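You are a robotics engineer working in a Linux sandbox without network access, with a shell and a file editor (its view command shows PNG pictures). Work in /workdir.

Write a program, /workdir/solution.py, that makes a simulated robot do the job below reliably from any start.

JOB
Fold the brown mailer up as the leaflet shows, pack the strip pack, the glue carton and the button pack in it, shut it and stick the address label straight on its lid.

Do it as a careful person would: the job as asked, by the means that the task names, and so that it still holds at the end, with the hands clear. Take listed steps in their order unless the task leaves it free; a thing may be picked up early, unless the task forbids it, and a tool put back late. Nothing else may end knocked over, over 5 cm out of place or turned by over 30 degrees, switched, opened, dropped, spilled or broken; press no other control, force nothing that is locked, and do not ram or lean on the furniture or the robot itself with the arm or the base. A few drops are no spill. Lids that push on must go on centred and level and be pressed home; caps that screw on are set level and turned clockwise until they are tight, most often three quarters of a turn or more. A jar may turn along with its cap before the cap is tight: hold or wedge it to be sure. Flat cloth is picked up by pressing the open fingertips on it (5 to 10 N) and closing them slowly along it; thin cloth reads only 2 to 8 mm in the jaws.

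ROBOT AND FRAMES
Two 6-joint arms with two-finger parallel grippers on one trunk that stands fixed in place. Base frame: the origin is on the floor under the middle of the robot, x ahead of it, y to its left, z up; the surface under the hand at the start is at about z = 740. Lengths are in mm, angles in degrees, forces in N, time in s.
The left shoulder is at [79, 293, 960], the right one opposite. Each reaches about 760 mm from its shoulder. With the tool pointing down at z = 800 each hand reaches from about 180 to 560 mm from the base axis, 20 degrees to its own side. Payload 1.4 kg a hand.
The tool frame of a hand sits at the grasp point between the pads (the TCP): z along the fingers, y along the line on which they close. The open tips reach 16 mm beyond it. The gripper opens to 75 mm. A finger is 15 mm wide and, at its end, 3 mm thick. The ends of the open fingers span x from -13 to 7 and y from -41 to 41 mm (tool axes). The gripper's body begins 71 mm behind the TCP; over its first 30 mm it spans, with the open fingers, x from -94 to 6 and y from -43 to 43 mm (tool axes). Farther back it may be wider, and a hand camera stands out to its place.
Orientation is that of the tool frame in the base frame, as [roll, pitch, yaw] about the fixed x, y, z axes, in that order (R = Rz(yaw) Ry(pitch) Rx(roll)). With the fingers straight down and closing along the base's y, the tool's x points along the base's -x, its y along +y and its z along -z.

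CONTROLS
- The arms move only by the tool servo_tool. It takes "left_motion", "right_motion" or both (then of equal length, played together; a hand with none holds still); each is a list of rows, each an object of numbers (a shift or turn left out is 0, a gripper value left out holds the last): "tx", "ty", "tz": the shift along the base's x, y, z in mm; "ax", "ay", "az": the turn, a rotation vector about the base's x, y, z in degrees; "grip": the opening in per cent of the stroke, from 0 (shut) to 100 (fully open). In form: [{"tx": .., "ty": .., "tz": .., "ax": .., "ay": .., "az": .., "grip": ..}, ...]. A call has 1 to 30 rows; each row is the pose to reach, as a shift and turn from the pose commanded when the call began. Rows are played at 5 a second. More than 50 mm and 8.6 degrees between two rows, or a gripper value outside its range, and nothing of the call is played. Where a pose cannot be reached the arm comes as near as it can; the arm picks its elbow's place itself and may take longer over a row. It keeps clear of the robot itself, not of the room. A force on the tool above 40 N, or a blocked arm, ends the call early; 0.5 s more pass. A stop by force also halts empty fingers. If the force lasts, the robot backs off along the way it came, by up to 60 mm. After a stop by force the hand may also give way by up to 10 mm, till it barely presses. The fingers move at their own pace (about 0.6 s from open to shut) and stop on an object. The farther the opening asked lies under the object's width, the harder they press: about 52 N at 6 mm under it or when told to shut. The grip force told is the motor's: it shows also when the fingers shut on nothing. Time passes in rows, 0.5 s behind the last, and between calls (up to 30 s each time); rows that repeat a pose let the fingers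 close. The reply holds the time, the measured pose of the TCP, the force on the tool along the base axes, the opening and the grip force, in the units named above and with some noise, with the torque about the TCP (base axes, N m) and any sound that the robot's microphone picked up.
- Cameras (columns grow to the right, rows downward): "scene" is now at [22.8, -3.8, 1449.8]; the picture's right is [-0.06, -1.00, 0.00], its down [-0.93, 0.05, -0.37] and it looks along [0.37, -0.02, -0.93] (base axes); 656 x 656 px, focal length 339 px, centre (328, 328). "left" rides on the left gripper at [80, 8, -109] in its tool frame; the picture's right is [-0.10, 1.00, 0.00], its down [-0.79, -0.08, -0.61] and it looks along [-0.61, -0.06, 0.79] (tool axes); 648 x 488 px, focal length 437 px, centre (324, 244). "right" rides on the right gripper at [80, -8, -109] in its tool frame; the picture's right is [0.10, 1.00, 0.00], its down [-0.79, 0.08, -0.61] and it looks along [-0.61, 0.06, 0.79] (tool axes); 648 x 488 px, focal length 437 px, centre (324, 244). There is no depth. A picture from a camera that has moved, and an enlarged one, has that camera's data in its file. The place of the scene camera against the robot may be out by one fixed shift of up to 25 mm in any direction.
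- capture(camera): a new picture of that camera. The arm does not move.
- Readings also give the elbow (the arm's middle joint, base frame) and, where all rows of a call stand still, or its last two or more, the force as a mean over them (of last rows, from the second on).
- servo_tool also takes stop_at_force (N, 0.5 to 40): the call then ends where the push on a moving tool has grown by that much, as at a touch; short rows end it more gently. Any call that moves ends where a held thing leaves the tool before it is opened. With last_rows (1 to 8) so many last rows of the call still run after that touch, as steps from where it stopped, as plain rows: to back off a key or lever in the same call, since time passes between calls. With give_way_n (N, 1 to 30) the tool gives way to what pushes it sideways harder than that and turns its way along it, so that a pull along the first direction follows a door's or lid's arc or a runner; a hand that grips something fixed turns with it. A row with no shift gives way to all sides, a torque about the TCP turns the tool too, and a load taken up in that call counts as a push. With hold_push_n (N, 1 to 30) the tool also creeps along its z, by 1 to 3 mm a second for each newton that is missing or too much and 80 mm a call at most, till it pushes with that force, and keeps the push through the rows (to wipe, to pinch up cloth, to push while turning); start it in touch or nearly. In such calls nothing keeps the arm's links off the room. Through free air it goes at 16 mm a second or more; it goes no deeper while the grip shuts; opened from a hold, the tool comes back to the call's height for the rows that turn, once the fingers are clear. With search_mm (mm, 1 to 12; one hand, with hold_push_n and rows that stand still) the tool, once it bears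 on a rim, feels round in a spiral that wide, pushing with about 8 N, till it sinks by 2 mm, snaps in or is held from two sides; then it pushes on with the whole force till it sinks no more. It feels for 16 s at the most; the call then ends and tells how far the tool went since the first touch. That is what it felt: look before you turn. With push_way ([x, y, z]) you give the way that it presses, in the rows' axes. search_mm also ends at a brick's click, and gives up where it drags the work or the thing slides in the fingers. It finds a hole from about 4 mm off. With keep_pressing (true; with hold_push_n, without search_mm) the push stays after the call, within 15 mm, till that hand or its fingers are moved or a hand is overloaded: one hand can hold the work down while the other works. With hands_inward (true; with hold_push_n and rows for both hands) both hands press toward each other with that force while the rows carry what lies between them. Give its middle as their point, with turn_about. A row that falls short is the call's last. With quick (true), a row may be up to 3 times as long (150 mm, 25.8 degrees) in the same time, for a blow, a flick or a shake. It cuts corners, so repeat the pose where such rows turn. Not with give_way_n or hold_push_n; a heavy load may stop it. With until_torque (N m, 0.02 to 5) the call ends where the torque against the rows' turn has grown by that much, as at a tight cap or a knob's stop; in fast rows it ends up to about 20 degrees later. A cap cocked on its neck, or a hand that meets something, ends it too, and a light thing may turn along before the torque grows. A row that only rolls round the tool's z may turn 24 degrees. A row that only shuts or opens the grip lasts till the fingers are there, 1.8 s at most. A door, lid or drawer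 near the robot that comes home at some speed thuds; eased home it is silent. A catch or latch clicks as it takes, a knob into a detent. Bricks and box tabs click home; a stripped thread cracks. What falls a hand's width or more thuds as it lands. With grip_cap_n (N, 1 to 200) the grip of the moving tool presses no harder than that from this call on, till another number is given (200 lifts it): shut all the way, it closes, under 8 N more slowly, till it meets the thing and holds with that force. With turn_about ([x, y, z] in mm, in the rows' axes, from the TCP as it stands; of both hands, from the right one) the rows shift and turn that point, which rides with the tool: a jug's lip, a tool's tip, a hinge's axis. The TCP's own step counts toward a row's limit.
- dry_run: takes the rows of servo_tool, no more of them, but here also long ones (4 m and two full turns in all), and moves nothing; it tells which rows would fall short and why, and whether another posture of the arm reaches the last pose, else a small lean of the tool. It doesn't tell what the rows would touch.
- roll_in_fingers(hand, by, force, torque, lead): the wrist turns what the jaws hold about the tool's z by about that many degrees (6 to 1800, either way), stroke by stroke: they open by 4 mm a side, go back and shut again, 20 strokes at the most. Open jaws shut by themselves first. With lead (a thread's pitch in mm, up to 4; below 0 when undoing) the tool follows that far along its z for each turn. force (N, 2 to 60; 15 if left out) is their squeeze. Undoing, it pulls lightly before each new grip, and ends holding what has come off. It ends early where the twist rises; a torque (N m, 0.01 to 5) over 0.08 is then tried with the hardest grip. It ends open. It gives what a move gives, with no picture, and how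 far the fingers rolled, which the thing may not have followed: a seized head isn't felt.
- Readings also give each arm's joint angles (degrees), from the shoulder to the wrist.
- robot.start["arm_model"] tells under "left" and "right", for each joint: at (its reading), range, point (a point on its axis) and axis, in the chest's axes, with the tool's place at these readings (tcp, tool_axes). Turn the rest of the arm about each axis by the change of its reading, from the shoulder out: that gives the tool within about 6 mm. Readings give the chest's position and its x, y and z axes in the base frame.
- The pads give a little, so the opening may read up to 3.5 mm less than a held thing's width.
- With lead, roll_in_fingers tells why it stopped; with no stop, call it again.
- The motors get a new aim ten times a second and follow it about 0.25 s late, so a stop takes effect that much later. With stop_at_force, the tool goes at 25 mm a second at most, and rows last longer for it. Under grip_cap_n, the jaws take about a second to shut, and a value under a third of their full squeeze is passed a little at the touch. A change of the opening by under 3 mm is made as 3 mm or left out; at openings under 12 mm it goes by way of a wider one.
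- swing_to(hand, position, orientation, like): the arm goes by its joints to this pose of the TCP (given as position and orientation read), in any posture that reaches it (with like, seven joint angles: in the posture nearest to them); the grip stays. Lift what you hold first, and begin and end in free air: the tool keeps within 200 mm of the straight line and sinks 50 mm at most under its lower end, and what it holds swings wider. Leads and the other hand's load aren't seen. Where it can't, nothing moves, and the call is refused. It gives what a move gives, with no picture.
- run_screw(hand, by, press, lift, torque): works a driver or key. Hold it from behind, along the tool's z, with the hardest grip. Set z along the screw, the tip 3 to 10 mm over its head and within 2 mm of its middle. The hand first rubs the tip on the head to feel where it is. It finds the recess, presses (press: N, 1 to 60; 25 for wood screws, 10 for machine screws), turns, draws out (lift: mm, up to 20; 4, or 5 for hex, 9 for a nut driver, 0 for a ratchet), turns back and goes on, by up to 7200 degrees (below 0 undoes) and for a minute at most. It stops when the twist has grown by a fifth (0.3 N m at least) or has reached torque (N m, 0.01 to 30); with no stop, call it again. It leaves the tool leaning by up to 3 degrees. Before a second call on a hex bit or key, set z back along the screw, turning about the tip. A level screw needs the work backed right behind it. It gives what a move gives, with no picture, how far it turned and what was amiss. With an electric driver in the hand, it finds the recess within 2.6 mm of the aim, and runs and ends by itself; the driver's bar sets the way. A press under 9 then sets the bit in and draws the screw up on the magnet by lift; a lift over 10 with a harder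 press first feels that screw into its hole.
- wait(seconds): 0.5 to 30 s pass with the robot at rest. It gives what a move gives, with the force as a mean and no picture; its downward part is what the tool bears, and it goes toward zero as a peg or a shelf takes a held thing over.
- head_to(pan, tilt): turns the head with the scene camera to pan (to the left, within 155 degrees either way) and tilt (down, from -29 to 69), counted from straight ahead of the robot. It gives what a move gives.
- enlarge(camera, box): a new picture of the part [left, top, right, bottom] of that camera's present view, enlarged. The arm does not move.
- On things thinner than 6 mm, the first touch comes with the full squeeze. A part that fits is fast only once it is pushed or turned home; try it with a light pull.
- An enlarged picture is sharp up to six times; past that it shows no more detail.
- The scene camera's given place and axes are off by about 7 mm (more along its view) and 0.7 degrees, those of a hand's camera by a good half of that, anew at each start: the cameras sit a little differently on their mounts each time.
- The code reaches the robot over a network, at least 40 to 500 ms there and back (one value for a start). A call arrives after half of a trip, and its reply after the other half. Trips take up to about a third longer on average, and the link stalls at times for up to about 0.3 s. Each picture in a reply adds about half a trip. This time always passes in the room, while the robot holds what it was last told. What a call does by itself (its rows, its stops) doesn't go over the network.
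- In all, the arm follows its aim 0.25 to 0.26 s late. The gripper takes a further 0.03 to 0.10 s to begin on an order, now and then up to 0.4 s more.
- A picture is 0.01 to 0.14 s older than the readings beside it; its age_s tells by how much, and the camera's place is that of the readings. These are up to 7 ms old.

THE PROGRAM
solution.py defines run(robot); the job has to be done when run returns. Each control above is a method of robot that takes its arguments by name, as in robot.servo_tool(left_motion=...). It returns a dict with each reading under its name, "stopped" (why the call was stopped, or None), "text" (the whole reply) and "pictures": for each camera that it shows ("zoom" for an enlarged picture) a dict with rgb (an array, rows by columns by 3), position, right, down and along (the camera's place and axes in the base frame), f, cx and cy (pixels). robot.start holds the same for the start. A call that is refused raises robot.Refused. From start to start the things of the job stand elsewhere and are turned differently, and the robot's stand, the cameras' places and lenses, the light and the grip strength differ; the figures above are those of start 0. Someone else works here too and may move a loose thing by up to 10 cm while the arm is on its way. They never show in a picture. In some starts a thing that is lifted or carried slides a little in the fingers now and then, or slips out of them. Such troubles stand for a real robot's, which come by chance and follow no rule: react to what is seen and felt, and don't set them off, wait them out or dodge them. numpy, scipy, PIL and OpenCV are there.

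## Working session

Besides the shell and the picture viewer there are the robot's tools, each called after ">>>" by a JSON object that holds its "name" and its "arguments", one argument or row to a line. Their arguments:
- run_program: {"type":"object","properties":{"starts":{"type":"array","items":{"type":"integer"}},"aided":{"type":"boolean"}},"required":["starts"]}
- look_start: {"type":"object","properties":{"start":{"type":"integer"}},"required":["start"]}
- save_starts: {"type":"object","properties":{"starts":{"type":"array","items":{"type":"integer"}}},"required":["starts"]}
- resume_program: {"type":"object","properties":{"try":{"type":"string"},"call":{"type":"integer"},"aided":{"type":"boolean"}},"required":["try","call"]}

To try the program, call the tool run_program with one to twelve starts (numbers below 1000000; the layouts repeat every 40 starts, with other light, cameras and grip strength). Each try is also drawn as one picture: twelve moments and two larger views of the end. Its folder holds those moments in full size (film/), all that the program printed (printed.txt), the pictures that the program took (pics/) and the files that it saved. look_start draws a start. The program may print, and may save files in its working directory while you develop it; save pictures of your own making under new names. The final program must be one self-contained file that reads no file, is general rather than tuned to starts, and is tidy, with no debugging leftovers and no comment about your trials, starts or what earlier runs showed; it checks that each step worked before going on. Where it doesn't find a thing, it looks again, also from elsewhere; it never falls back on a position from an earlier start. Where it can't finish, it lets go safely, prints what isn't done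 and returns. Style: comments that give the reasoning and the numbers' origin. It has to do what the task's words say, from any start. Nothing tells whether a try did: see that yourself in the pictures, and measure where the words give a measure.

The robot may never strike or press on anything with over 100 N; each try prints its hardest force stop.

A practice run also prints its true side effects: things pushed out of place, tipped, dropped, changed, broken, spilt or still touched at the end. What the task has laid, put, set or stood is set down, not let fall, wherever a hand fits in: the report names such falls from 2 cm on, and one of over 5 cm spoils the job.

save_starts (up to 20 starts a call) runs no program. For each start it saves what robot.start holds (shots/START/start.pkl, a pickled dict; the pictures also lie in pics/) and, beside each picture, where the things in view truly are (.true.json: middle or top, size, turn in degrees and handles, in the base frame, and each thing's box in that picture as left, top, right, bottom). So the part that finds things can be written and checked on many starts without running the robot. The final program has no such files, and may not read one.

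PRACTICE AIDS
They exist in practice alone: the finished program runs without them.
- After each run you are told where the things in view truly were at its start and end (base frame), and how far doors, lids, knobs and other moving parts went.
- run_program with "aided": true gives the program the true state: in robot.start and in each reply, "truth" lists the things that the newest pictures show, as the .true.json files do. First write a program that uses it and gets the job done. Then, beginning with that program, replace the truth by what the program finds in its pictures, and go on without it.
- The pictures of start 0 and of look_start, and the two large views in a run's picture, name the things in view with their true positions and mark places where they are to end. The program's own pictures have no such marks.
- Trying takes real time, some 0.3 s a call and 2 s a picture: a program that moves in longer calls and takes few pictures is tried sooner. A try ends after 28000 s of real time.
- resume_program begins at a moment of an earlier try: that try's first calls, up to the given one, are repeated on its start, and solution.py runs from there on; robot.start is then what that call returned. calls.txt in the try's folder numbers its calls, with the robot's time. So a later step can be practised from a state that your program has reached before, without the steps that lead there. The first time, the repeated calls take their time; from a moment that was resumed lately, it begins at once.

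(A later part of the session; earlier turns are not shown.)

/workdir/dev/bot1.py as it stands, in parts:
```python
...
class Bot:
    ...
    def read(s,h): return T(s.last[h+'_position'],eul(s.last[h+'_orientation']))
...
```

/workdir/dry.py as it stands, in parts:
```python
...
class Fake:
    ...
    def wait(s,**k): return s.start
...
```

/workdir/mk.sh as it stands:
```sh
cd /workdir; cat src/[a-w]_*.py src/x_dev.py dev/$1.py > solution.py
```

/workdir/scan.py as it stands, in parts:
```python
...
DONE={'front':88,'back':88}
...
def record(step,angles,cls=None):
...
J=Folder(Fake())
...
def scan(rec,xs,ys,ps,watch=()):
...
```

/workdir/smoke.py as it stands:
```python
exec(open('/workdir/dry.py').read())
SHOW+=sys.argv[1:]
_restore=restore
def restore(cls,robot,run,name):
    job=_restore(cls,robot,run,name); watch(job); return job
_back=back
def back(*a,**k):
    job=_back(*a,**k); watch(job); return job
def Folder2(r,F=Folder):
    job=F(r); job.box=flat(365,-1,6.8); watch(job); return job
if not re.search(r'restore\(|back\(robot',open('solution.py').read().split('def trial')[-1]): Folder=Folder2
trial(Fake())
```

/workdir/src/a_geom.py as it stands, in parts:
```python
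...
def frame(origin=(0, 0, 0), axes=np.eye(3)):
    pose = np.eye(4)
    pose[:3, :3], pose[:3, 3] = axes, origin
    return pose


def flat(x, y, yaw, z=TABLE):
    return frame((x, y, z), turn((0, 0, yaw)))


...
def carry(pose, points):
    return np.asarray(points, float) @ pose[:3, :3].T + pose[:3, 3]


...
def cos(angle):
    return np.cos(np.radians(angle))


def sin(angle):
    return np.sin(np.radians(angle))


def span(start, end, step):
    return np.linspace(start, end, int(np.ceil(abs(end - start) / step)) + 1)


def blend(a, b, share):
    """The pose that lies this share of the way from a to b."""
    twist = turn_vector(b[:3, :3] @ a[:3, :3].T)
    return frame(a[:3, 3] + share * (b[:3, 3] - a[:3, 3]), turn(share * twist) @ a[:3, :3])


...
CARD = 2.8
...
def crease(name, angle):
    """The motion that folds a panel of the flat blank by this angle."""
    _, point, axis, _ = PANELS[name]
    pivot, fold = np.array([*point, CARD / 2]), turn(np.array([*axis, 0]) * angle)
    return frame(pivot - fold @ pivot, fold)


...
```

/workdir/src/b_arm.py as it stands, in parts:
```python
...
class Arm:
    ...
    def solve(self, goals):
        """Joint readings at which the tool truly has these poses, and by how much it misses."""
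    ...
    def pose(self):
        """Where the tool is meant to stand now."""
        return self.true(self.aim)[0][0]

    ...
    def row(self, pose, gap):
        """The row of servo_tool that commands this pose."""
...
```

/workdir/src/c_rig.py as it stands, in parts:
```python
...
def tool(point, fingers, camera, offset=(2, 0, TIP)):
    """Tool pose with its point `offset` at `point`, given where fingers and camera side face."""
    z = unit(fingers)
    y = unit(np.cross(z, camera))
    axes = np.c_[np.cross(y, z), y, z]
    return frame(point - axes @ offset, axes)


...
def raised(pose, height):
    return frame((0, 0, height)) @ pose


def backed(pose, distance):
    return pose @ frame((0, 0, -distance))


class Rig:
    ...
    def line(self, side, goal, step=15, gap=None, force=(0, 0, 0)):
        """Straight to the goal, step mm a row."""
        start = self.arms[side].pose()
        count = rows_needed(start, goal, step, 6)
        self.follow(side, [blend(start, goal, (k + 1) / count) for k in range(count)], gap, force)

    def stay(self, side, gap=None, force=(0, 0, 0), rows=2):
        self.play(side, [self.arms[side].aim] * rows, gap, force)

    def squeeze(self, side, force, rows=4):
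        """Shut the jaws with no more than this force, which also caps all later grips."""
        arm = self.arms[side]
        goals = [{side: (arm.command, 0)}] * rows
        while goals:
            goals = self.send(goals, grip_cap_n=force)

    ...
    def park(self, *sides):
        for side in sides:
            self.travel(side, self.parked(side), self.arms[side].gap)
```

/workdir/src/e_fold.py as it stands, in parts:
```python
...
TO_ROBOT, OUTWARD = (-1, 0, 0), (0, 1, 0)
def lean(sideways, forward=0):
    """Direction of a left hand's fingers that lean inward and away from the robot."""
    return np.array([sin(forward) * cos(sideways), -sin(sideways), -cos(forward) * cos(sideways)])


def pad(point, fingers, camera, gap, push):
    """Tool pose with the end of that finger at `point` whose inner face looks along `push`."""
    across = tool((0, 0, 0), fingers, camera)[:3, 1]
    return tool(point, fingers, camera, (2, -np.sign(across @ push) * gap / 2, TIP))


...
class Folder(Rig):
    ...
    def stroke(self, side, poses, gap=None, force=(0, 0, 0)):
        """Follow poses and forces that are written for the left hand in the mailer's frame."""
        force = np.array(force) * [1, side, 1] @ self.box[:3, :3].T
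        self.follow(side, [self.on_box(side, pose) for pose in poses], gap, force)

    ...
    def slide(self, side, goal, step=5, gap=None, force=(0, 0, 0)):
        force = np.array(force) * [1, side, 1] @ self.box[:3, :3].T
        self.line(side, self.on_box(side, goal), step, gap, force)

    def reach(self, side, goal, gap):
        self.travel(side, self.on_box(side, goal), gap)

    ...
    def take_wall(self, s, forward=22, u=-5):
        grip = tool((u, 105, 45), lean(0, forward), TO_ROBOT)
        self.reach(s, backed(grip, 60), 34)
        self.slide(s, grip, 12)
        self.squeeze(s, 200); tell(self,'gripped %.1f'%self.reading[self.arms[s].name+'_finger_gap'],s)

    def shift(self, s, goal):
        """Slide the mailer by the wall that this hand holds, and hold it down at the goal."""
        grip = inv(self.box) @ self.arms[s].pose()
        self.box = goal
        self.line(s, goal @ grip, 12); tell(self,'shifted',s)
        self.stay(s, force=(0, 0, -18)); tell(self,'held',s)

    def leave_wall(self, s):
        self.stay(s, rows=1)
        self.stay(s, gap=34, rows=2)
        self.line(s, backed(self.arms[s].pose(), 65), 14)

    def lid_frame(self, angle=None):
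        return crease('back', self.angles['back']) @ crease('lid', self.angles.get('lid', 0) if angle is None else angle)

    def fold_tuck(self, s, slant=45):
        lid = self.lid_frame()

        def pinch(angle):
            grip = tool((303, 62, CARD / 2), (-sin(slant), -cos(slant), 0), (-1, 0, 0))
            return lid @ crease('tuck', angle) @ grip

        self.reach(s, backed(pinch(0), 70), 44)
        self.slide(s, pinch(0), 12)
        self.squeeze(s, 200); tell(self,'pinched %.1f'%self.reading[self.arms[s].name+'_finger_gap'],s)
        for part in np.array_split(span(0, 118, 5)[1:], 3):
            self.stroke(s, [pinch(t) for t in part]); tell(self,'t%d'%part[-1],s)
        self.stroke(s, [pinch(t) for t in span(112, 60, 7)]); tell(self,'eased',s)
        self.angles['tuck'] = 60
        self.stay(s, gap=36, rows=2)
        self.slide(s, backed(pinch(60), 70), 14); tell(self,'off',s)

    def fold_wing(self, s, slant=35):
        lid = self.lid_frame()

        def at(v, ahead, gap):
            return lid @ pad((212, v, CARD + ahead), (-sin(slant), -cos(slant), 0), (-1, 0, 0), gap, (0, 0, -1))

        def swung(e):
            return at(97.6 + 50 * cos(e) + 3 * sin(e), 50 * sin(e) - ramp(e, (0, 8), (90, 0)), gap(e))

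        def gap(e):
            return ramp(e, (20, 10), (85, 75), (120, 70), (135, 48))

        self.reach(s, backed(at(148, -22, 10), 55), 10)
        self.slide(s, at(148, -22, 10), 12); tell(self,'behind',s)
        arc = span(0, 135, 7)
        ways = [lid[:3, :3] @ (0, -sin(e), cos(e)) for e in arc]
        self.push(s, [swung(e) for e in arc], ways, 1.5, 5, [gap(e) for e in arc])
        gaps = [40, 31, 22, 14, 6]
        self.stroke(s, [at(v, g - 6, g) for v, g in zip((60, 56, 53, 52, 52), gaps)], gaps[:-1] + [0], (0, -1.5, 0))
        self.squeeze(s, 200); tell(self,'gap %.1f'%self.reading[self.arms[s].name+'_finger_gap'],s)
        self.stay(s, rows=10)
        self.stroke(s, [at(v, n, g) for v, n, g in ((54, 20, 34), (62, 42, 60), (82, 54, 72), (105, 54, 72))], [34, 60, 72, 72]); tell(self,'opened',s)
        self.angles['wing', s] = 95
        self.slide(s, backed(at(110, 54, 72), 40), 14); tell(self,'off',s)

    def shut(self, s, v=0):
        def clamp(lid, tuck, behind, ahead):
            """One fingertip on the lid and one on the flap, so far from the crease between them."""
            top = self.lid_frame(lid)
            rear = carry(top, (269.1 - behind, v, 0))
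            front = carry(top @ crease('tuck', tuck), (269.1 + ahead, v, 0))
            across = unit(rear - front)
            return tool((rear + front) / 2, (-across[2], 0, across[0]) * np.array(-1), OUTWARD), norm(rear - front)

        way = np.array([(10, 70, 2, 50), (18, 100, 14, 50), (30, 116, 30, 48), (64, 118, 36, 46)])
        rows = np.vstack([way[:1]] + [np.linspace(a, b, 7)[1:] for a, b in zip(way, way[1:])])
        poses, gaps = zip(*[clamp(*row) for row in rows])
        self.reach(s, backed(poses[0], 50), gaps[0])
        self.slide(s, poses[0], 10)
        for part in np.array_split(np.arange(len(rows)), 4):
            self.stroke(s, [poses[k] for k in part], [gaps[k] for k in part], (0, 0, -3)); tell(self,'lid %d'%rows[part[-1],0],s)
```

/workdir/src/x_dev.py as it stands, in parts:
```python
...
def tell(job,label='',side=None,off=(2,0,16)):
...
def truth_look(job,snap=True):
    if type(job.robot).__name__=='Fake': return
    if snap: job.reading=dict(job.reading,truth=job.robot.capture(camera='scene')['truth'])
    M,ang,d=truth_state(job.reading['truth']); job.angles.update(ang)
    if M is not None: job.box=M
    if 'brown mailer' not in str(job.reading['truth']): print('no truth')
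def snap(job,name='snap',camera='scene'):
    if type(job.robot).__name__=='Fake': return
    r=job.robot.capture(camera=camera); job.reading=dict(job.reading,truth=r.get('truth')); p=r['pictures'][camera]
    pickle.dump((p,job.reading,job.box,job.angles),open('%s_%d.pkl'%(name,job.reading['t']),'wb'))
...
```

View /workdir/runs/056_start36/film.png

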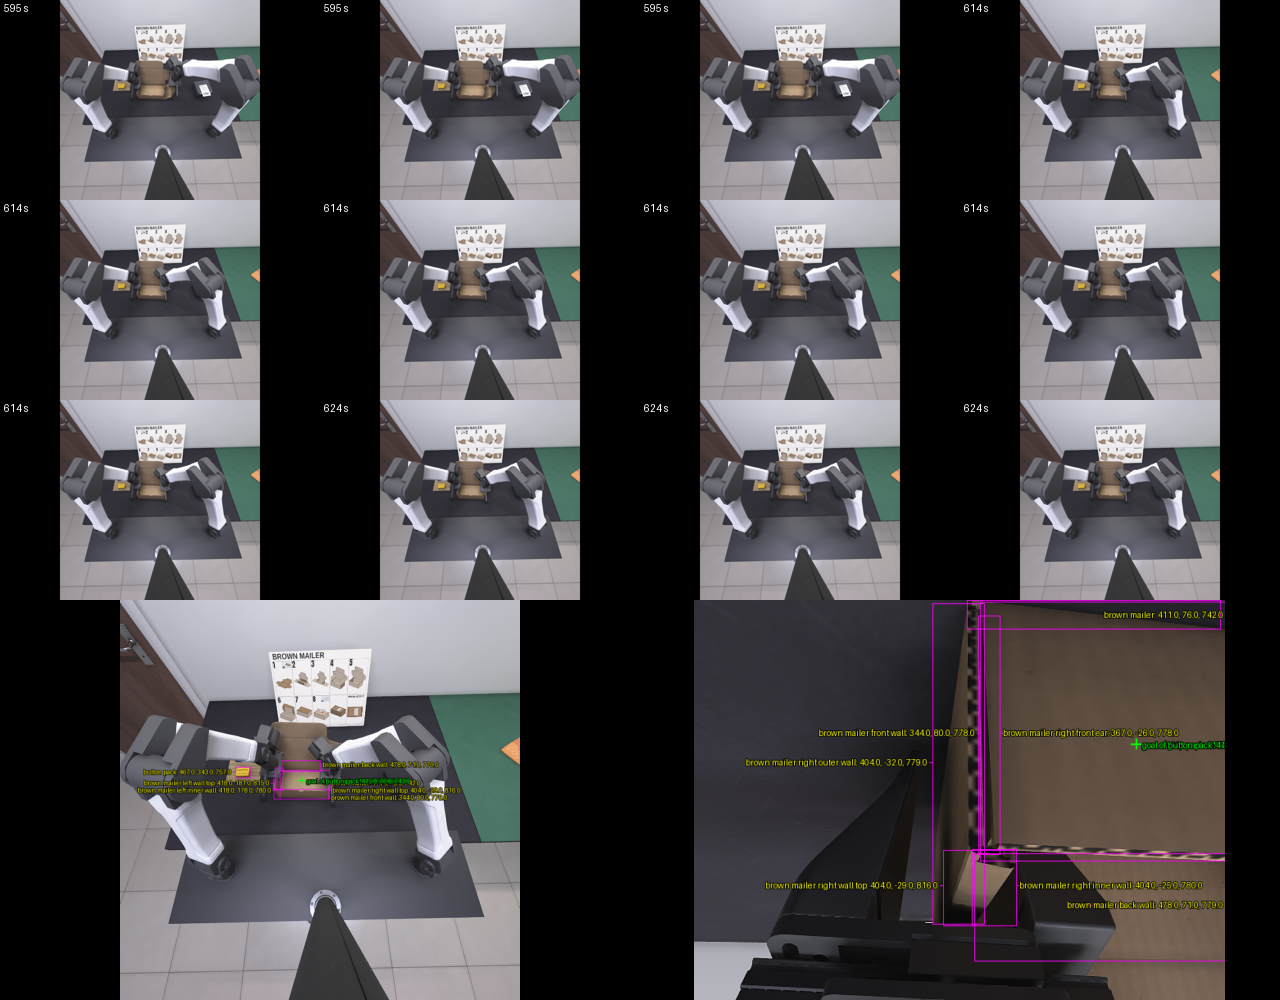

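```bash
cd /workdir && python3 - <<'E'
s=open('src/e_fold.py').read()
i=s.index('    def fold_tuck'); j=s.index('    def fold_wing'); k=s.index('    def shut')
s=s[:i]+'''    def fold_tuck(self, s, slant=35, camera=-1, first=25):
        def pinch(angle):
            grip = tool((298, 66, CARD / 2), (-sin(slant), -cos(slant), 0), (camera, 0, 0))
            return self.lid_frame() @ crease('tuck', angle) @ grip

        # The wrist cannot point straight down so high up: the hand comes already tilted.
        start = frame(pinch(0)[:3, 3], pinch(first)[:3, :3])
        self.reach(s, backed(start, 60), 50)
        self.slide(s, start, 12)
        self.stroke(s, [blend(start, pinch(first), k / 5) for k in range(1, 6)], [40, 28, 16, 0, 0])
        self.squeeze(s, 200, 2); tell(self,'pinched %.1f'%self.reading[self.arms[s].name+'_finger_gap'],s)
        for part in np.array_split(span(first, 122, 5)[1:], 3):
            self.stroke(s, [pinch(t) for t in part]); tell(self,'t%d'%part[-1],s)
        self.stroke(s, [pinch(t) for t in span(112, 62, 7)]); tell(self,'eased',s)
        self.angles['tuck'] = 62
        self.stay(s, gap=36, rows=2)
        self.slide(s, backed(pinch(62), 60), 14); tell(self,'off',s)

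'''+s[j:k]+'''    def shut(self, s, v=0, camera=OUTWARD):
        def front_tip(lid, tuck, forward, gap):
            point = carry(self.lid_frame(lid) @ crease('tuck', tuck), (269.1 + 45, v, 0))
            return pad(point, lean(0, forward), camera, gap, (1, 0, 0))

        def rear_tip(lid, forward, gap):
            return pad(carry(self.lid_frame(lid), (269.1 - 35, v, 0)), lean(0, forward), camera, gap, (-1, 0, 0))

        lid, tuck = self.angles.get('lid', 0), self.angles['tuck']
        # Lid's and flap's angles, the hand's lean, the gap, the push downward.
        way = np.array([(lid, tuck, 14, 68, 1), (18, 86, 12, 64, 3), (35, 110, 10, 47, 3.5),
                        (50, 113, 25, 45, 2.5), (68, 113, 42, 45, 2.5)])
        self.reach(s, raised(front_tip(*way[0, :4]), 35), way[0, 3])
        self.slide(s, front_tip(*way[0, :4]), 8)
        for a, b in zip(way, way[1:]):
            rows = np.linspace(a, b, 8)[1:]
            self.stroke(s, [front_tip(*row[:4]) for row in rows], rows[:, 3], rows[:, 4:] * [0, 0, -1]); tell(self,'lid %d'%b[0],s)
        rows = np.linspace((68, 42, 45), (72, 35, 72), 5)[1:]
        self.stroke(s, [rear_tip(*row) for row in rows], rows[:, 2], (0, 0, -3)); tell(self,'opened',s)
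        rows = np.linspace((72, 35, 72), (91, 20, 72), 7)[1:]
        self.stroke(s, [rear_tip(*row) for row in rows], force=(0, 0, -5)); tell(self,'down',s)
        self.stay(s, force=(0, 0, -10), rows=5); tell(self,'pressed',s)
        self.stay(s, rows=1)
        self.line(s, raised(self.arms[s].pose(), 70), 10); tell(self,'off',s)
'''
open('src/e_fold.py','w').write(s)
E
sh mk.sh f1; cat > t1.py <<'E'
exec(open('/workdir/scan.py').read())
for sl,c in ((35,-1),(35,1),(20,-1),(20,1)):
    print('tuck',sl,c); scan(record(lambda j:(j.take_wall(-1,35,-30),j.fold_tuck(1,sl,c)),DONE),(380,440),(-80,0,80),(0,20))
for c in ((0,1,0),(0,-1,0)):
    print('shut',c); scan(record(lambda j:j.shut(1,0,c),{**DONE,'tuck':62}),(380,440,500),(-80,0,80,160),(-20,0,20))
E
python3 t1.py
```

```text
tuck 35 -1
psi 0  y: [-80, 0, 80]
380 x3:3 3:26      x3:3 3:38      x3:3 3:54     
440 x4:3 3:37      x4:3 3:48      x3:3 5:62     
psi 20  y: [-80, 0, 80]
380 x3:3 3:29      x3:3 3:37      x2:3 3:50     
440 x4:3 3:42      x3:3 3:49      x3:3 3:61     
tuck 35 1
psi 0  y: [-80, 0, 80]
380 x4:3 3:26      x4:3 3:38      x4:3 3:54     
440 x4:3 3:37      x4:3 3:48      x4:3 5:62     
psi 20  y: [-80, 0, 80]
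380 x4:3 3:29      x3:3 3:37      x3:3 3:50     
440 x4:3 3:42      x4:3 3:49      x4:3 3:61     
tuck 20 -1
psi 0  y: [-80, 0, 80]
380 x4:3 3:26      x4:3 3:38      x3:3 3:54     
440 x4:3 3:37      x4:3 3:48      x4:3 5:62     
psi 20  y: [-80, 0, 80]
380 x3:3 3:29      x3:3 3:37      x3:3 3:50     
440 x4:3 3:42      x4:3 3:49      x3:3 3:61     
tuck 20 1
psi 0  y: [-80, 0, 80]
380 x4:3 3:26      x4:3 3:38      x4:3 3:54     
440 x4:3 3:37      x4:3 3:48      x4:3 5:62     
psi 20  y: [-80, 0, 80]
380 x4:3 3:29      x4:3 3:37      x4:3 3:50     
440 x4:3 3:42      x4:3 3:49      x4:3 3:61     
shut (0, 1, 0)
psi -20  y: [-80, 0, 80, 160]
380 x3:3           x3:3           5 plat56       13 plat56     
440 x3:3           x3:3           x4:3           5 plat100     
500 x3:3           x3:3           x3:3           x3:3          
psi 0  y: [-80, 0, 80, 160]
380 x3:3           x3:3           x4:3           10 plat60     
440 x3:3           x3:3           x3:3           x4:3          
500 x3:3           x3:3           x3:3           x3:3          
psi 20  y: [-80, 0, 80, 160]
380 x3:3           x3:3           x4:3           6 plat66      
440 x3:3           x3:3           x3:3           x4:3          
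500 x3:3           x3:3           x3:3           x3:3          
shut (0, -1, 0)
psi -20  y: [-80, 0, 80, 160]
380 x4:3           x4:3           10 plat66      12 plat66     
440 x3:3           x3:3           x4:3           5 plat121     
500 x3:3           x3:3           x3:3           x3:3          
psi 0  y: [-80, 0, 80, 160]
380 x3:3           x4:3           x6:3           3 plat60      
440 x4:3           x4:3           x4:3           8 plat105     
500 x3:3           x4:3           x4:3           x4:3          
psi 20  y: [-80, 0, 80, 160]
380 x4:3           x4:3           x6:3           x6:3          
440 x3:3           x4:3           x4:3           x6:3          
500 x3:3           x3:3           x3:3           x4:3          
```

```bash
cd /workdir && cat > t2.py <<'E'
exec(open('/workdir/scan.py').read())
A=J.arms[1]; print(A.limits,A.points,A.zero,A.home,sep='\n')
for z in (760,820,900,950,1000):
    print('z',z)
    for r in (250,300,350,400,450,500,550,600):
        L=np.arange(-30,131,5); P=[tool((60+r,300,z),lean(0,l),(-1,0,-1) if l>30 else (-1,0,0)) for l in L]; q,m=A.solve(P); ok=L[m<1]
        print('  r',r,(ok.min(),ok.max()) if len(ok) else None,end='')
    print()
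E
python3 t2.py | sed 's/np.int64//g'
```

```text
[[-148.  -88.    2.  -88.    2. -118.]
 [ 173.  118.  175.   88.  178.  118.]]
[[  59.9  300.   919.2]
 [  74.3  313.9  960.1]
 [  88.2  327.3 1223.4]
 [ 269.2  502.3 1238.8]
 [ 297.5  529.7 1164.7]
 [ 268.6  502.6 1129.5]]
[-44.    4.2  96.1  79.9  90.9 -43. ]
[[ -1.   -0.   -0.  223. ]
 [ -0.    1.    0.  503.2]
 [  0.    0.   -1.  999.1]
 [  0.    0.    0.    1. ]]
z 760
  r 250 ((-30), (40))  r 300 ((-30), (55))  r 350 ((-25), (60))  r 400 ((-15), (65))  r 450 ((-5), (70))  r 500 ((5), (75))  r 550 ((15), (80))  r 600 ((25), (85))
z 820
  r 250 ((-30), (45))  r 300 ((-30), (55))  r 350 ((-20), (70))  r 400 ((-10), (70))  r 450 ((-5), (75))  r 500 ((5), (80))  r 550 ((20), (85))  r 600 ((30), (90))
z 900
  r 250 ((-25), (60))  r 300 ((-15), (65))  r 350 ((-10), (75))  r 400 ((-5), (80))  r 450 ((5), (85))  r 500 ((15), (90))  r 550 ((25), (90))  r 600 ((35), (95))
z 950
  r 250 ((-10), (75))  r 300 ((-5), (75))  r 350 ((0), (85))  r 400 ((5), (90))  r 450 ((10), (90))  r 500 ((20), (95))  r 550 ((30), (95))  r 600 ((40), (100))
z 1000
  r 250 ((0), (85))  r 300 ((5), (85))  r 350 ((5), (90))  r 400 ((10), (95))  r 450 ((20), (100))  r 500 ((25), (100))  r 550 ((35), (100))  r 600 ((45), (105))
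```

```bash
cd /workdir && cat > t2.py <<'E'
exec(open('/workdir/scan.py').read())
A=J.arms[1]
def P(box,t,slant,cam,lid=0):
    grip = tool((298, 66, CARD / 2), (-sin(slant), -cos(slant), 0), (cam, 0, 0))
    return box@crease('back',88)@crease('lid',lid)@crease('tuck',t)@grip
T=np.arange(0,131,5)
for cam in (-1,1):
  for sl in (0,15,30,45,60):
    print('cam',cam,'slant',sl,end=': ')
    for b in ((400,-80,20),(400,0,0),(400,0,20),(460,0,0),(460,0,20),(400,80,0),(400,80,20),(460,80,20),(520,80,0)):
        q,m=A.solve([P(flat(*b),t,sl,cam) for t in T]); ok=T[m<1]
        print('%9s'%('%d-%d'%(ok.min(),ok.max()) if len(ok) else '-'),end='')
    print()
q,m=A.solve([P(flat(400,0,20),t,15,-1) for t in T[::3]]); print(np.c_[q,m])
q,m=A.solve([P(flat(400,0,20),t,15,1) for t in T[::3]]); print(np.c_[q,m])
E
python3 t2.py
```

```text
cam -1 slant 0:      0-80    0-105     0-70    0-115     0-90        -     0-70     0-90        -
cam -1 slant 15:      0-85     0-90     0-80     0-95     0-85     0-90     0-80     0-85   15-100
cam -1 slant 30:      0-85     0-85     0-80     0-90     0-85     0-85     0-80     0-85    15-95
cam -1 slant 45:      0-90     0-85     0-85     5-90     0-90     0-85     0-80     0-85    15-90
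cam -1 slant 60:      0-90     0-85     0-90    10-90     0-90     0-85     0-85     0-85    20-90
cam 1 slant 0:    70-130   70-130   70-130   70-130   70-130        -   70-130   70-130        -
cam 1 slant 15:     65-90    0-100    60-85   10-110   55-100     0-95    40-85    45-95   20-110
cam 1 slant 30:     60-85     0-90    55-80    0-100    50-90     0-90    10-80    20-90   25-105
cam 1 slant 45:     65-85     0-90    55-85     0-95    50-85     0-85     0-80     0-85   15-100
cam 1 slant 60:     70-90     0-85    65-85     5-90    60-85     0-85     0-80     0-85    15-95
[[   9.7    7.3  125.4  -13.9   32.5  -22.8    0. ]
 [  12.5    2.2  133.3  -21.6   38.5  -32.6    0. ]
 [  15.7   -1.1  141.2  -31.1   44.5  -42.7    0. ]
 [  18.9   -1.5  148.8  -43.    50.1  -53.3    0. ]
 [  21.7    2.4  155.3  -58.    54.9  -64.5    0. ]
 [  23.8   11.5  159.8  -76.2   58.3  -76.2    0. ]
 [  24.6   24.6  162.1  -85.    59.6  -88.4   56.7]
 [  24.1   36.5  168.1  -85.    58.7 -100.7  171.1]
 [  22.1   48.7  172.   -85.    55.5 -112.6  268.5]]
[[  5.6  20.5 135.8 -33.7  28.9 115.  117.3]
 [  6.5  19.2 138.7 -40.1  33.  115.   86.1]
 [  7.4  18.9 141.6 -48.   36.7 115.   55. ]
 [  8.2  20.  144.2 -57.   39.8 115.   23.6]
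 [  8.7  22.5 146.1 -66.8  42.1 112.3   0. ]
 [  9.   25.9 147.3 -76.9  43.6 101.9   0. ]
 [  9.1  30.1 147.6 -85.   44.1  91.4   7.9]
 [  9.1  34.3 147.7 -85.   43.8  80.8  47.9]
 [  8.8  38.  148.1 -85.   42.5  70.3  86.2]]
```

```bash
cd /workdir && python3 - <<'E'
s=open('src/e_fold.py').read()
s=s.replace("def fold_tuck(self, s, slant=35, camera=-1, first=25):","def fold_tuck(self, s, slant=55, camera=-1, first=15):")
s=s.replace("tool((298, 66, CARD / 2), (-sin(slant)","tool((300, 50, CARD / 2), (-sin(slant)")
s=s.replace("""span(first, 122, 5)[1:], 3):
            self.stroke(s, [pinch(t) for t in part]);""","""span(first, 84, 5)[1:], 2):
            self.stroke(s, [pinch(t) for t in part], force=(2.5, 0, 0));""")
s=s.replace("span(112, 62, 7)","span(78, 42, 7)").replace("self.angles['tuck'] = 62","self.angles['tuck'] = 42").replace("backed(pinch(62), 60)","backed(pinch(42), 60)")
s=s.replace("def fold_wing(self, s, slant=35):","def fold_wing(self, s, slant=35, camera=1):").replace("(-sin(slant), -cos(slant), 0), (-1, 0, 0), gap, (0, 0, -1))","(-sin(slant), -cos(slant), 0), (camera, 0, 0), gap, (0, 0, -1))")
s=s.replace("return pad(point, lean(0, forward), camera, gap, (1, 0, 0))","return pad(point, lean(12, forward), camera, gap, (1, 0, 0))").replace("lean(0, forward), camera, gap, (-1, 0, 0))","lean(12, forward), camera, gap, (-1, 0, 0))")
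s=s.replace("(lid, tuck, 14, 68, 1), (18, 86, 12, 64, 3)","(lid, tuck, 20, 68, 1), (18, 86, 14, 64, 3)")
open('src/e_fold.py','w').write(s)
E
sh mk.sh f1; cat > t1.py <<'E'
exec(open('/workdir/scan.py').read())
for sl,c in ((55,-1),(55,1)):
    print('tuck',sl,c); scan(record(lambda j:(j.take_wall(-1,35,-30),j.fold_tuck(1,sl,c)),DONE),(400,460),(-80,0,80,160),(0,20))
for sl,c in ((25,1),(35,1),(25,-1)):
    print('wing',sl,c); scan(record(lambda j:(j.take_wall(-1,35,-30),j.fold_wing(1,sl,c)),DONE),(380,440),(-80,0,80,160),(0,20),('tuck',))
for c in ((0,1,0),(0,-1,0)):
    print('shut',c); scan(record(lambda j:j.shut(1,10,c),{**DONE,'tuck':43}),(380,440),(-80,0,80,160),(-20,0))
E
python3 t1.py
```

```text
tuck 55 -1
psi 0  y: [-80, 0, 80, 160]
400 21 plat16      14 plat16      10 plat16      7 plat16      
460 x4:9 3:41      12 arm43       9 arm35        x4:3 4:55     
psi 20  y: [-80, 0, 80, 160]
400 28 plat53      19 plat49      11 plat44      3 plat41      
460 30 arm79       22 arm68       15 arm59       11 arm52      
tuck 55 1
psi 0  y: [-80, 0, 80, 160]
400 x6:3 3:29      10 plat16      12 plat16      11 plat16     
460 3 plat76       12 plat76      14 arm75       3 arm68       
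psi 20  y: [-80, 0, 80, 160]
400 x6:3 3:34      x6:3 3:41      x6:3 3:54      4 plat38      
460 x6:3 3:47      x6:3 3:54      x6:3 3:66      11 plat72     
wing 25 1
psi 0  y: [-80, 0, 80, 160]
380 x6:3 3:26      6 plat-3       x4:3 3:54      x4:3 4:55     
440 x6:3 3:37      x2:3 3:48      x4:3 5:62      x3:3 4:56     
psi 20  y: [-80, 0, 80, 160]
380 x6:3 3:29      x6:3 3:37      x6:3 3:50      4 tuck20      
440 x6:3 3:42      x6:3 3:49      x6:3 3:61      3 tuck20      
wing 35 1
psi 0  y: [-80, 0, 80, 160]
380 x6:3 3:26      10 plat-3      x4:3 3:54      x4:3 4:55     
440 x6:3 3:37      5 tuck15       x4:3 5:62      x3:3 4:56     
psi 20  y: [-80, 0, 80, 160]
380 x6:3 3:29      x6:3 3:37      x6:3 3:50      11 tuck15     
440 x6:3 3:42      x6:3 3:49      x6:3 3:61      10 tuck15     
wing 25 -1
psi 0  y: [-80, 0, 80, 160]
380 23 tuck-10     10 tuck-10     x4:3 3:54      x4:3 4:55     
440 23 tuck-10     x4:3 3:48      x4:3 5:62      x4:3 4:56     
psi 20  y: [-80, 0, 80, 160]
380 29 tuck-10     24 tuck-10     16 tuck-10     x4:3 3:67     
440 31 tuck-10     24 tuck-10     22 tuck-10     x4:3 4:69     
shut (0, 1, 0)
psi -20  y: [-80, 0, 80, 160]
380 x3:3           8 plat65       17 plat65      12 plat65     
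440 x3:3           x3:3           5 plat113      12 plat113    
psi 0  y: [-80, 0, 80, 160]
380 x3:3           9 plat61       19 plat61      17 plat61     
440 x3:3           x3:3           9 plat104      16 plat104    
shut (0, -1, 0)
psi -20  y: [-80, 0, 80, 160]
380 x4:3           13 plat76      19 plat76      17 plat76     
440 x3:3           x4:3           9 plat131      10 plat131    
psi 0  y: [-80, 0, 80, 160]
380 x6:3           x6:3           x6:3           8 plat59      
440 x4:3           x6:3           3 plat105      18 plat102    
```

```bash
cd /workdir && python3 - <<'E'
s=open('src/e_fold.py').read()
s=s.replace("def fold_wing(self, s, slant=35, camera=1):","def fold_wing(self, s, slant=18, camera=-1):")
s=s.replace("pad((212, v, CARD + ahead)","pad((203, v, CARD + ahead)")
s=s.replace("zip((60, 56, 53, 52, 52), gaps)","zip((64, 62, 61, 60, 60), gaps)").replace("((54, 20, 34), (62, 42, 60)","((62, 20, 34), (68, 42, 60)")
open('src/e_fold.py','w').write(s)
E
cat > dev/f1.py <<'E'
def trial(robot):
    job=back(robot,'056'); s=-1
    job.line(s,backed(job.arms[s].pose(),100),14); job.leave_wall(1); truth_look(job); tell(job,'free')
    job.park(1)
    job.take_wall(-1,35,-30); job.shift(-1,flat(410,30,20)); truth_look(job,False)
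    job.fold_wing(1); snap(job); tell(job,'wing')
    job.fold_tuck(1); snap(job); tell(job,'tuck')
E
sh mk.sh f1; python3 smoke.py lid tuck back | grep -v floor;  cat > t1.py <<'E'
exec(open('/workdir/scan.py').read())
scan(record(lambda j:(j.take_wall(-1,35,-30),j.fold_wing(1)),DONE),(380,440),(-80,0,80,160),(10,20,30),('tuck',))
E
python3 t1.py
```

```text
761 L 1   {'Lfe': '-2@0', 'Lout': '-1@0', 'Ltop': '-5@0', 'Linn': '-6@0'}
749 R 4   {'PLATE': '23@3'}
757 R 6   {'front': '-4@0', 'Rfe': '-2@4', 'Rout': '-5@5', 'Rtop': '-4@4', 'Rinn': '-5@4'}
758 R 2   {'Rfe': '-1@0', 'Rout': '-5@0', 'Rtop': '-3@0', 'Rinn': '-4@0'}
496 L 4   {'Lwin': '-3@3'}
496 L 3   {'Lwin': '-5@2'}
496 L 3   {'Lwin': '-14@2'}
496 L 3   {'tuck': '6@2', 'Lwin': '-14@0'}
804 L 5   {'lid': '3@0', 'tuck': '3@0', 'Lwin': '-14@1'}
806 L 10   {'lid': '-3@0', 'tuck': '-3@0', 'Lwin': '-5@0'}
807 L 4   {'lid': '7@0', 'tuck': '4@0', 'Lwin': '-12@1'}
777 L 5   {'tuck': '1@4'}
780 L 7   {'tuck': '5@0'}
psi 10  y: [-80, 0, 80, 160]
380 18 tuck3       15 tuck3       x4:3 3:51      x4:3 5:62     
440 18 tuck3       15 tuck3       x4:3 3:61      x4:3 4:64     
psi 20  y: [-80, 0, 80, 160]
380 25 tuck3       16 tuck3       5 tuck3        x4:3 3:67     
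440 25 tuck3       17 tuck3       16 tuck3       x4:3 4:69     
psi 30  y: [-80, 0, 80, 160]
380 16 tuck3       14 tuck3       15 tuck3       x6:3 3:68     
440 29 tuck3       22 tuck3       16 tuck3       4 tuck3       
```

>>> {"name": "resume_program", "arguments": {
  "try": "056_start36",
  "call": 297,
  "aided": true
}}

```text
start 36: the program ran to its end; ended at 691 s after 36 calls; force stops 0; side effects: ml box right side is still touched; ml box right inner is still touched; picture: runs/057_start36/film.png
truly, at the start (base frame, mm): brown mailer middle [365.0, -1.0, 741.0], turned -83.0 degrees; strip pack middle [617.0, 342.0, 757.0], turned -90.0 degrees; brown mailer inside top [369.0, 0.0, 743.0], turned -83.0 degrees; glue carton middle [542.0, 343.0, 757.0], turned -90.0 degrees; button pack middle [467.0, 343.0, 757.0], turned -90.0 degrees; address label middle [374.0, -343.0, 815.0], turned -82.0 degrees; brown mailer right front ear middle [280.0, -147.0, 741.0], turned to -0.0 degrees (shut 90.0, open 0.0); brown mailer right outer wall middle [382.0, -145.0, 741.0], turned to 0.0 degrees (shut 90.0, open 0.0); brown mailer front wall middle [263.0, -13.0, 741.0], turned to 0.0 degrees (shut 90.0, open 0.0); brown mailer right wall top middle [387.0, -184.0, 741.0], turned to 0.0 degrees (shut 90.0, open 0.0); brown mailer right inner wall middle [391.0, -223.0, 741.0], turned to 0.0 degrees (shut 90.0, open 0.0); brown mailer right back ear middle [482.0, -123.0, 741.0], turned to 0.0 degrees (shut 90.0, open 0.0); brown mailer back wall middle [467.0, 11.0, 741.0], turned to -0.0 degrees (shut 90.0, open 0.0); brown mailer left front ear middle [248.0, 121.0, 741.0], turned to -0.0 degrees (shut 90.0, open 0.0); label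 feeder middle [406.0, -338.0, 777.0], turned -82.0 degrees; brown mailer left outer wall middle [348.0, 143.0, 741.0], turned to 0.0 degrees (shut 90.0, open 0.0)
truly, at the end (base frame, mm): brown mailer middle [407.0, 26.0, 742.0], turned -69.0 degrees; strip pack middle [617.0, 342.0, 757.0], turned -90.0 degrees; brown mailer inside top [411.0, 27.0, 743.0], turned -69.0 degrees; glue carton middle [542.0, 343.0, 757.0], turned -90.0 degrees; button pack middle [467.0, 343.0, 757.0], turned -90.0 degrees; address label middle [374.0, -343.0, 815.0], turned -82.0 degrees; brown mailer right front ear middle [409.0, -86.0, 777.0], turned to 89.6 degrees (shut 90.0, open 0.0); brown mailer right wall top middle [444.0, -73.0, 815.0], turned to 80.7 degrees (shut 90.0, open 0.0); brown mailer right inner wall middle [443.0, -70.0, 780.0], turned to 99.6 degrees (shut 90.0, open 0.0); brown mailer right outer wall middle [445.0, -76.0, 778.0], turned to 89.7 degrees (shut 90.0, open 0.0); brown mailer front wall middle [344.0, 2.0, 778.0], turned to 89.4 degrees (shut 90.0, open 0.0); brown mailer tuck flap middle [449.0, 41.0, 969.0], turned to 42.4 degrees (shut 90.0, open 0.0); brown mailer right lid wing middle [513.0, -68.0, 880.0], turned to 1.2 degrees (shut 90.0, open 0.0); brown mailer left lid wing middle [413.0, 126.0, 880.0], turned to 100.1 degrees (shut 90.0, open 0.0); brown mailer back wall middle [470.0, 49.0, 778.0], turned to 89.3 degrees (shut 90.0, open 0.0); brown mailer lid middle [470.0, 49.0, 880.0], turned to 0.6 degrees (shut 90.0, open 0.0)
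truly, parts that move: brown mailer right front ear turns from 90 (shut) to 0 (open) degrees: -0 at the start, -0 to 90 on the way, 89.6 at the end; brown mailer right outer wall turns from 90 (shut) to 0 (open) degrees: 0 at the start, 0 to 90.3 on the way, 89.7 at the end; brown mailer front wall turns from 90 (shut) to 0 (open) degrees: 0 at the start, 0 to 89.4 on the way, 89.4 at the end; brown mailer right wall top turns from 90 (shut) to 0 (open) degrees: 0 at the start, 0 to 81.1 on the way, 80.7 at the end; brown mailer right inner wall turns from 90 (shut) to 0 (open) degrees: 0 at the start, 0 to 109.7 on the way, 99.6 at the end; brown mailer right back ear turns from 90 (shut) to 0 (open) degrees: 0 at the start, 0 to 0 on the way, 0 at the end; brown mailer back wall turns from 90 (shut) to 0 (open) degrees: -0 at the start, -0 to 91 on the way, 89.3 at the end; brown mailer left front ear turns from 90 (shut) to 0 (open) degrees: -0 at the start, -0 to 89.6 on the way, 89.6 at the end
631 free  box[411.1  75.9  -3.7   0. ] Ltop=81 Rtop=81 Rfe=90 Lfe=90 Linn=98 Lout=90 Rinn=99 Rout=90 front=89
639 gripped 8.6 [-0.7 -0.8 -3.5] back=89
641 shifted [-2.9 -1.3 -2.5] box[412.8  29.5  18.2   0. ]
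643 held [-8.4 -0.  -8.3] box[408.9  28.9  20.1   0. ]
649 behind [-4.4  0.7 -3.1]
650 load 1.2 [-2.9  1.6 -3.6] Lwin=9
652 load 2.5 [ 6.7  3.8 -2.6] box[407.   28.   21.1   1. ] Lwin=17 back=91
654 load 3.2 [ 3.   1.4 -3. ] box[404.9  27.6  21.7   1. ] Lwin=55 lid=6
655 load 2.4 [ 0.6 -1.8  1.6] Lwin=93 lid=1
656 load 1.9 [ 0.4 -1.6 -1.7] Lwin=118 lid=-2
658 load 1.7 [ 3.1  2.1 -2.7] Lwin=139
661 gap 7.0 [-7.1  0.2 -1. ] box[406.9  27.   20.8   1. ] Lwin=172
666 opened [ 2.3  1.1 -1.1] Lwin=101
667 off [ 0.9 -2.   0.4] back=89
667 wing 
681 pinched 2.2 [-5.6 -0.2 -4.6] tuck=10 lid=2
683 t49 [-1.3  2.3 -3. ] tuck=46 lid=4
685 t84 [ 3.4  3.7 -3.3] box[406.7  25.6  20.7   0. ] tuck=85 lid=2
688 eased [ 2.5  0.8 -4.1] tuck=43
691 off [ 1.1 -0.9  4.8]
691 tuck
```

```bash
cd /workdir; tail -1 runs/057*/calls.txt; cat > dev/f1.py <<'E'
def trial(robot):
    job=back(robot,'057')
    job.leave_wall(-1); job.park(-1)
    job.take_wall(1,38,-32); job.shift(1,flat(415,-10,-20)); truth_look(job,False)
    job.fold_wing(-1); tell(job,'wing'); job.park(-1)
    job.stay(1,rows=1); job.shift(1,flat(400,80,-8)); job.leave_wall(1); truth_look(job)
    job.shut(1,10); snap(job); tell(job,'shut')
    job.reading=robot.wait(seconds=10); tell(job,'waited')
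E
sh mk.sh f1; python3 smoke.py lid tuck back Lwin| grep -v floor
```

```text
333 691.2 s capture
761 R 1   {'Rfe': '-2@0', 'Rout': '-5@0', 'Rtop': '-3@0', 'Rinn': '-3@0'}
749 L 37   {'plate': '-5@36', 'PLATE': '-7@36'}
750 L 5   {'plate': '1@0', 'PLATE': '-1@0'}
757 L 7   {'front': '-4@4', 'Lfe': '-4@5', 'Lout': '-6@5', 'Ltop': '-4@4', 'Linn': '-4@6'}
758 L 2   {'Lfe': '-1@0', 'Lout': '-5@0', 'Ltop': '-3@0', 'Linn': '-4@0'}
496 R 4   {'Rwin': '-2@1'}
496 R 3   {'Rwin': '-6@2'}
496 R 3   {'Rwin': '-14@1'}
496 R 3   {'tuck': '7@2', 'Rwin': '-14@1'}
804 R 5   {'lid': '3@0', 'tuck': '-6@4', 'Rwin': '-14@1'}
806 R 10   {'lid': '-2@0', 'tuck': '-5@0', 'Rwin': '-6@0'}
807 R 4   {'lid': '7@0', 'tuck': '5@0', 'Rwin': '-13@1'}
921 L 1   {'Lfe': '-1@0', 'Lout': '-5@0', 'Ltop': '-3@0', 'Linn': '-4@0'}
757 L 8   {'Lfe': '-3@6', 'Lwin': '-12@4', 'Lout': '-5@7', 'Ltop': '-4@6', 'Linn': '-6@6'}
758 L 2   {'Lfe': '-1@0', 'Lout': '-5@0', 'Ltop': '-3@0', 'Linn': '-4@0'}
761 L 1   {'Lfe': '-1@0', 'Lout': '-5@0', 'Ltop': '-3@0', 'Linn': '-4@0'}
763 L 5   {'PLATE': '15@4'}
823 L 43   {'PLATE': '15@0'}
824 L 5   {'tuck': '-1@4'}
827 L 7   {'tuck': '-3@6'}
827 L 7   {'tuck': '-12@2'}
829 L 4   {'front': '-1@0'}
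```

```bash
cd /workdir && sed -i 's/        self.reach(s, backed(grip, 60), 34)/        self.reach(s, raised(backed(grip, 20), 35), 34)/; s/        self.line(s, backed(self.arms\[s\].pose(), 65), 14)/        self.line(s, raised(backed(self.arms[s].pose(), 20), 35), 14)/' src/e_fold.py; sh mk.sh f1; python3 smoke.py lid tuck back Lwin| grep -i "plate\|miss\|J[1-6]\|arm"
```

```text
749 L 31   {'PLATE': '24@30'}
750 L 5   {'PLATE': '17@0'}
```

>>> {"name": "resume_program", "arguments": {
  "try": "057_start36",
  "call": 333,
  "aided": true
}}

```text
start 36: the program ran to its end; ended at 796 s after 45 calls; force stops 0; side effects: ml box flap is still touched; picture: runs/058_start36/film.png
truly, at the start (base frame, mm): brown mailer middle [365.0, -1.0, 741.0], turned -83.0 degrees; strip pack middle [617.0, 342.0, 757.0], turned -90.0 degrees; brown mailer inside top [369.0, 0.0, 743.0], turned -83.0 degrees; glue carton middle [542.0, 343.0, 757.0], turned -90.0 degrees; button pack middle [467.0, 343.0, 757.0], turned -90.0 degrees; address label middle [374.0, -343.0, 815.0], turned -82.0 degrees; brown mailer right front ear middle [280.0, -147.0, 741.0], turned to -0.0 degrees (shut 90.0, open 0.0); brown mailer right outer wall middle [382.0, -145.0, 741.0], turned to 0.0 degrees (shut 90.0, open 0.0); brown mailer front wall middle [263.0, -13.0, 741.0], turned to 0.0 degrees (shut 90.0, open 0.0); brown mailer right wall top middle [387.0, -184.0, 741.0], turned to 0.0 degrees (shut 90.0, open 0.0); brown mailer right inner wall middle [391.0, -223.0, 741.0], turned to 0.0 degrees (shut 90.0, open 0.0); brown mailer right back ear middle [482.0, -123.0, 741.0], turned to 0.0 degrees (shut 90.0, open 0.0); brown mailer back wall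 middle [467.0, 11.0, 741.0], turned to -0.0 degrees (shut 90.0, open 0.0); brown mailer left front ear middle [248.0, 121.0, 741.0], turned to -0.0 degrees (shut 90.0, open 0.0); label feeder middle [406.0, -338.0, 777.0], turned -82.0 degrees; brown mailer left outer wall middle [348.0, 143.0, 741.0], turned to 0.0 degrees (shut 90.0, open 0.0)
truly, at the end (base frame, mm): brown mailer middle [423.0, 78.0, 741.0], turned -95.0 degrees; strip pack middle [617.0, 342.0, 757.0], turned -90.0 degrees; brown mailer inside top [427.0, 78.0, 743.0], turned -95.0 degrees; glue carton middle [542.0, 343.0, 757.0], turned -90.0 degrees; button pack middle [467.0, 343.0, 757.0], turned -90.0 degrees; address label middle [374.0, -343.0, 815.0], turned -82.0 degrees; brown mailer tuck flap middle [346.0, 85.0, 881.0], turned to 36.5 degrees (shut 90.0, open 0.0); brown mailer lid middle [433.0, 77.0, 849.0], turned to 56.9 degrees (shut 90.0, open 0.0); brown mailer front wall middle [357.0, 84.0, 778.0], turned to 90.5 degrees (shut 90.0, open 0.0); brown mailer left lid wing middle [427.0, 170.0, 826.0], turned to 99.8 degrees (shut 90.0, open 0.0); brown mailer left wall top middle [433.0, 183.0, 815.0], turned to 79.8 degrees (shut 90.0, open 0.0); brown mailer left front ear middle [397.0, 186.0, 776.0], turned to 89.6 degrees (shut 90.0, open 0.0); brown mailer left inner wall middle [432.0, 179.0, 780.0], turned to 99.6 degrees (shut 90.0, open 0.0); brown mailer right wall top middle [413.0, -27.0, 815.0], turned to 80.8 degrees (shut 90.0, open 0.0); brown mailer left outer wall middle [433.0, 186.0, 778.0], turned to 89.7 degrees (shut 90.0, open 0.0); brown mailer right outer wall middle [413.0, -30.0, 778.0], turned to 89.7 degrees (shut 90.0, open 0.0)
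truly, parts that move: brown mailer right front ear turns from 90 (shut) to 0 (open) degrees: -0 at the start, -0 to 90 on the way, 89.6 at the end; brown mailer right outer wall turns from 90 (shut) to 0 (open) degrees: 0 at the start, 0 to 90.3 on the way, 89.7 at the end; brown mailer front wall turns from 90 (shut) to 0 (open) degrees: 0 at the start, 0 to 90.5 on the way, 90.5 at the end; brown mailer right wall top turns from 90 (shut) to 0 (open) degrees: 0 at the start, 0 to 81.1 on the way, 80.8 at the end; brown mailer right inner wall turns from 90 (shut) to 0 (open) degrees: 0 at the start, 0 to 99.8 on the way, 98.7 at the end; brown mailer right back ear turns from 90 (shut) to 0 (open) degrees: 0 at the start, 0 to 0 on the way, 0 at the end; brown mailer back wall turns from 90 (shut) to 0 (open) degrees: -0 at the start, -0 to 91 on the way, 91 at the end; brown mailer left front ear turns from 90 (shut) to 0 (open) degrees: -0 at the start, -0 to 90 on the way, 89.6 at the end
713 gripped 8.6 [-1.6  0.9 -4.8] box[405.8  26.8  20.1   0. ] Lfe=90 Linn=100 Lout=90 Ltop=80 front=89 Lwin=100 back=89 Rinn=99
716 shifted [-3.4  2.1 -3.1] box[415.   -6.9 -18.4   0. ]
717 held [-7.9  1.  -7.9] box[411.2  -8.9 -20.    0. ]
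723 behind [-3.  -0.3 -5.3] Rtop=81 Rout=90
725 load 1.4 [-1.5 -2.  -5.3] Rwin=14
726 load 1.5 [-2.7 -3.3 -5.2] box[409.8  -9.2 -20.8   0. ] Rwin=41
728 load 2.6 [ 0.2 -3.  -4.3] Rwin=67
729 load 2.6 [-4.3  0.3 -1.7] Rwin=92
731 load 2.7 [-1.7  0.6 -2.6] Rwin=114
732 load 2.3 [ 4.5 -2.5 -3.1] Rwin=138 lid=-3 tuck=42
735 gap 7.0 [-6.  -1.7 -2.4] Rwin=172 lid=-0
740 opened [ 0.3 -1.7 -2.5] Rwin=101
741 off [-1.7 -1.8 -3. ]
741 wing 
749 shifted [-4.1  0.1 -3. ] box[398.4  79.   -8.8   0. ]
750 held [-11.9   1.2  -7.9]
769 lid 18 [-8.5 -1.7 -6.4] box[397.4  80.7  -8.3   0. ] tuck=81 lid=24 back=91
771 lid 35 [-12.    0.2  -8.3] box[421.9  80.   -7.6   0. ] tuck=61 lid=54
773 lid 50 [-11.2   3.3  -8.3] box[424.9  79.8  -8.    0. ] tuck=54 lid=66
776 lid 68 [-11.6   6.  -15.3] tuck=51 lid=82 Rfe=90
777 opened [-5.9  5.2 -7.2] box[428.   79.4  -8.4   2. ] tuck=46 lid=79
779 down [6.3 3.8 3.4] box[433.9  77.   -8.6   0. ] tuck=36 lid=87
781 pressed [5.2 4.3 2.7] tuck=33
784 off [ 1.8 -1.1  0.5] box[423.1  78.   -5.2   0. ] tuck=36 lid=57
784 shut 
796 waited
```

```bash
cd /workdir && grep -n " 75[0-9]\.\| 76[0-9]\." runs/058*/calls.txt; python3 - <<'E'
s=open('src/e_fold.py').read()
i=s.index("        # Lid's and flap's angles"); j=s.index("        rows = np.linspace((68, 42, 45)")
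s=s[:i]+'''        # Lid's and flap's angles, the hand's lean, the gap, the push along u and z.
        way = np.array([(lid, tuck, 20, 68, 0, -1), (9, 65, 16, 68, 0.4, -2.8), (12, 88, 10, 64, 1.6, -4.7),
                        (14, 113, 5, 56, 1.6, -4.8), (20, 113, 5, 42, 1.2, -4.8), (42, 113, 27, 42, 0.5, -4),
                        (66, 113, 51, 42, 0.5, -3.5)])
        self.reach(s, raised(front_tip(*way[0, :4]), 35), way[0, 3])
        self.slide(s, front_tip(*way[0, :4]), 8)
        for a, b in zip(way, way[1:]):
            rows = np.linspace(a, b, 7)[1:]
            self.stroke(s, [front_tip(*row[:4]) for row in rows], rows[:, 3], np.insert(rows[:, 4:], 1, 0, 1)); tell(self,'lid %d %d'%tuple(b[:2]),s)
'''+s[j:]
s=s.replace("np.linspace((68, 42, 45), (72, 35, 72), 5)","np.linspace((66, 51, 42), (72, 40, 72), 5)").replace("np.linspace((72, 35, 72), (91, 20, 72), 7)","np.linspace((72, 40, 72), (91, 20, 72), 7)").replace("269.1 - 35","269.1 - 28")
open('src/e_fold.py','w').write(s)
E
cat > dev/f1.py <<'E'
def trial(robot):
    job=back(robot,'058',753)
    truth_look(job)
    job.shut(1,10); snap(job); tell(job,'shut')
    job.reading=robot.wait(seconds=10); tell(job,'waited')
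E
python3 -c "
import pickle,glob;print(sorted(pickle.load(open(glob.glob('runs/058*/states.pkl')[0],'rb')))[20:36])"
```

```text
360:360 750.4 s servo_tool
361:361 751.8 s servo_tool
362:362 753.6 s servo_tool
363:363 755.2 s servo_tool
364:364 755.5 s capture
365:365 763.2 s servo_tool
366:366 765.0 s servo_tool
367:367 766.7 s servo_tool
368:368 769.0 s servo_tool
[738.2, 739.8, 741.4, 745.0, 746.4, 748.9, 750.4, 751.8, 753.6, 755.2, 765.0, 766.7, 769.0, 771.2, 773.4, 775.6]
```

```bash
cd /workdir && sed -i "s/'058',753/'058',755.2/" dev/f1.py && sh mk.sh f1; python3 smoke.py lid tuck back| grep -v floor
```

```text
825 L 5   {'tuck': '-1@4'}
828 L 6   {'tuck': '-2@0'}
828 L 6   {'lid': '6@5', 'tuck': '-1@5'}
828 L 6   {'lid': '2@5', 'tuck': '-9@5'}
828 L 6   {'tuck': '-14@1'}
828 L 6   {'tuck': '-12@0'}
830 L 4   {'front': '-1@0'}
```

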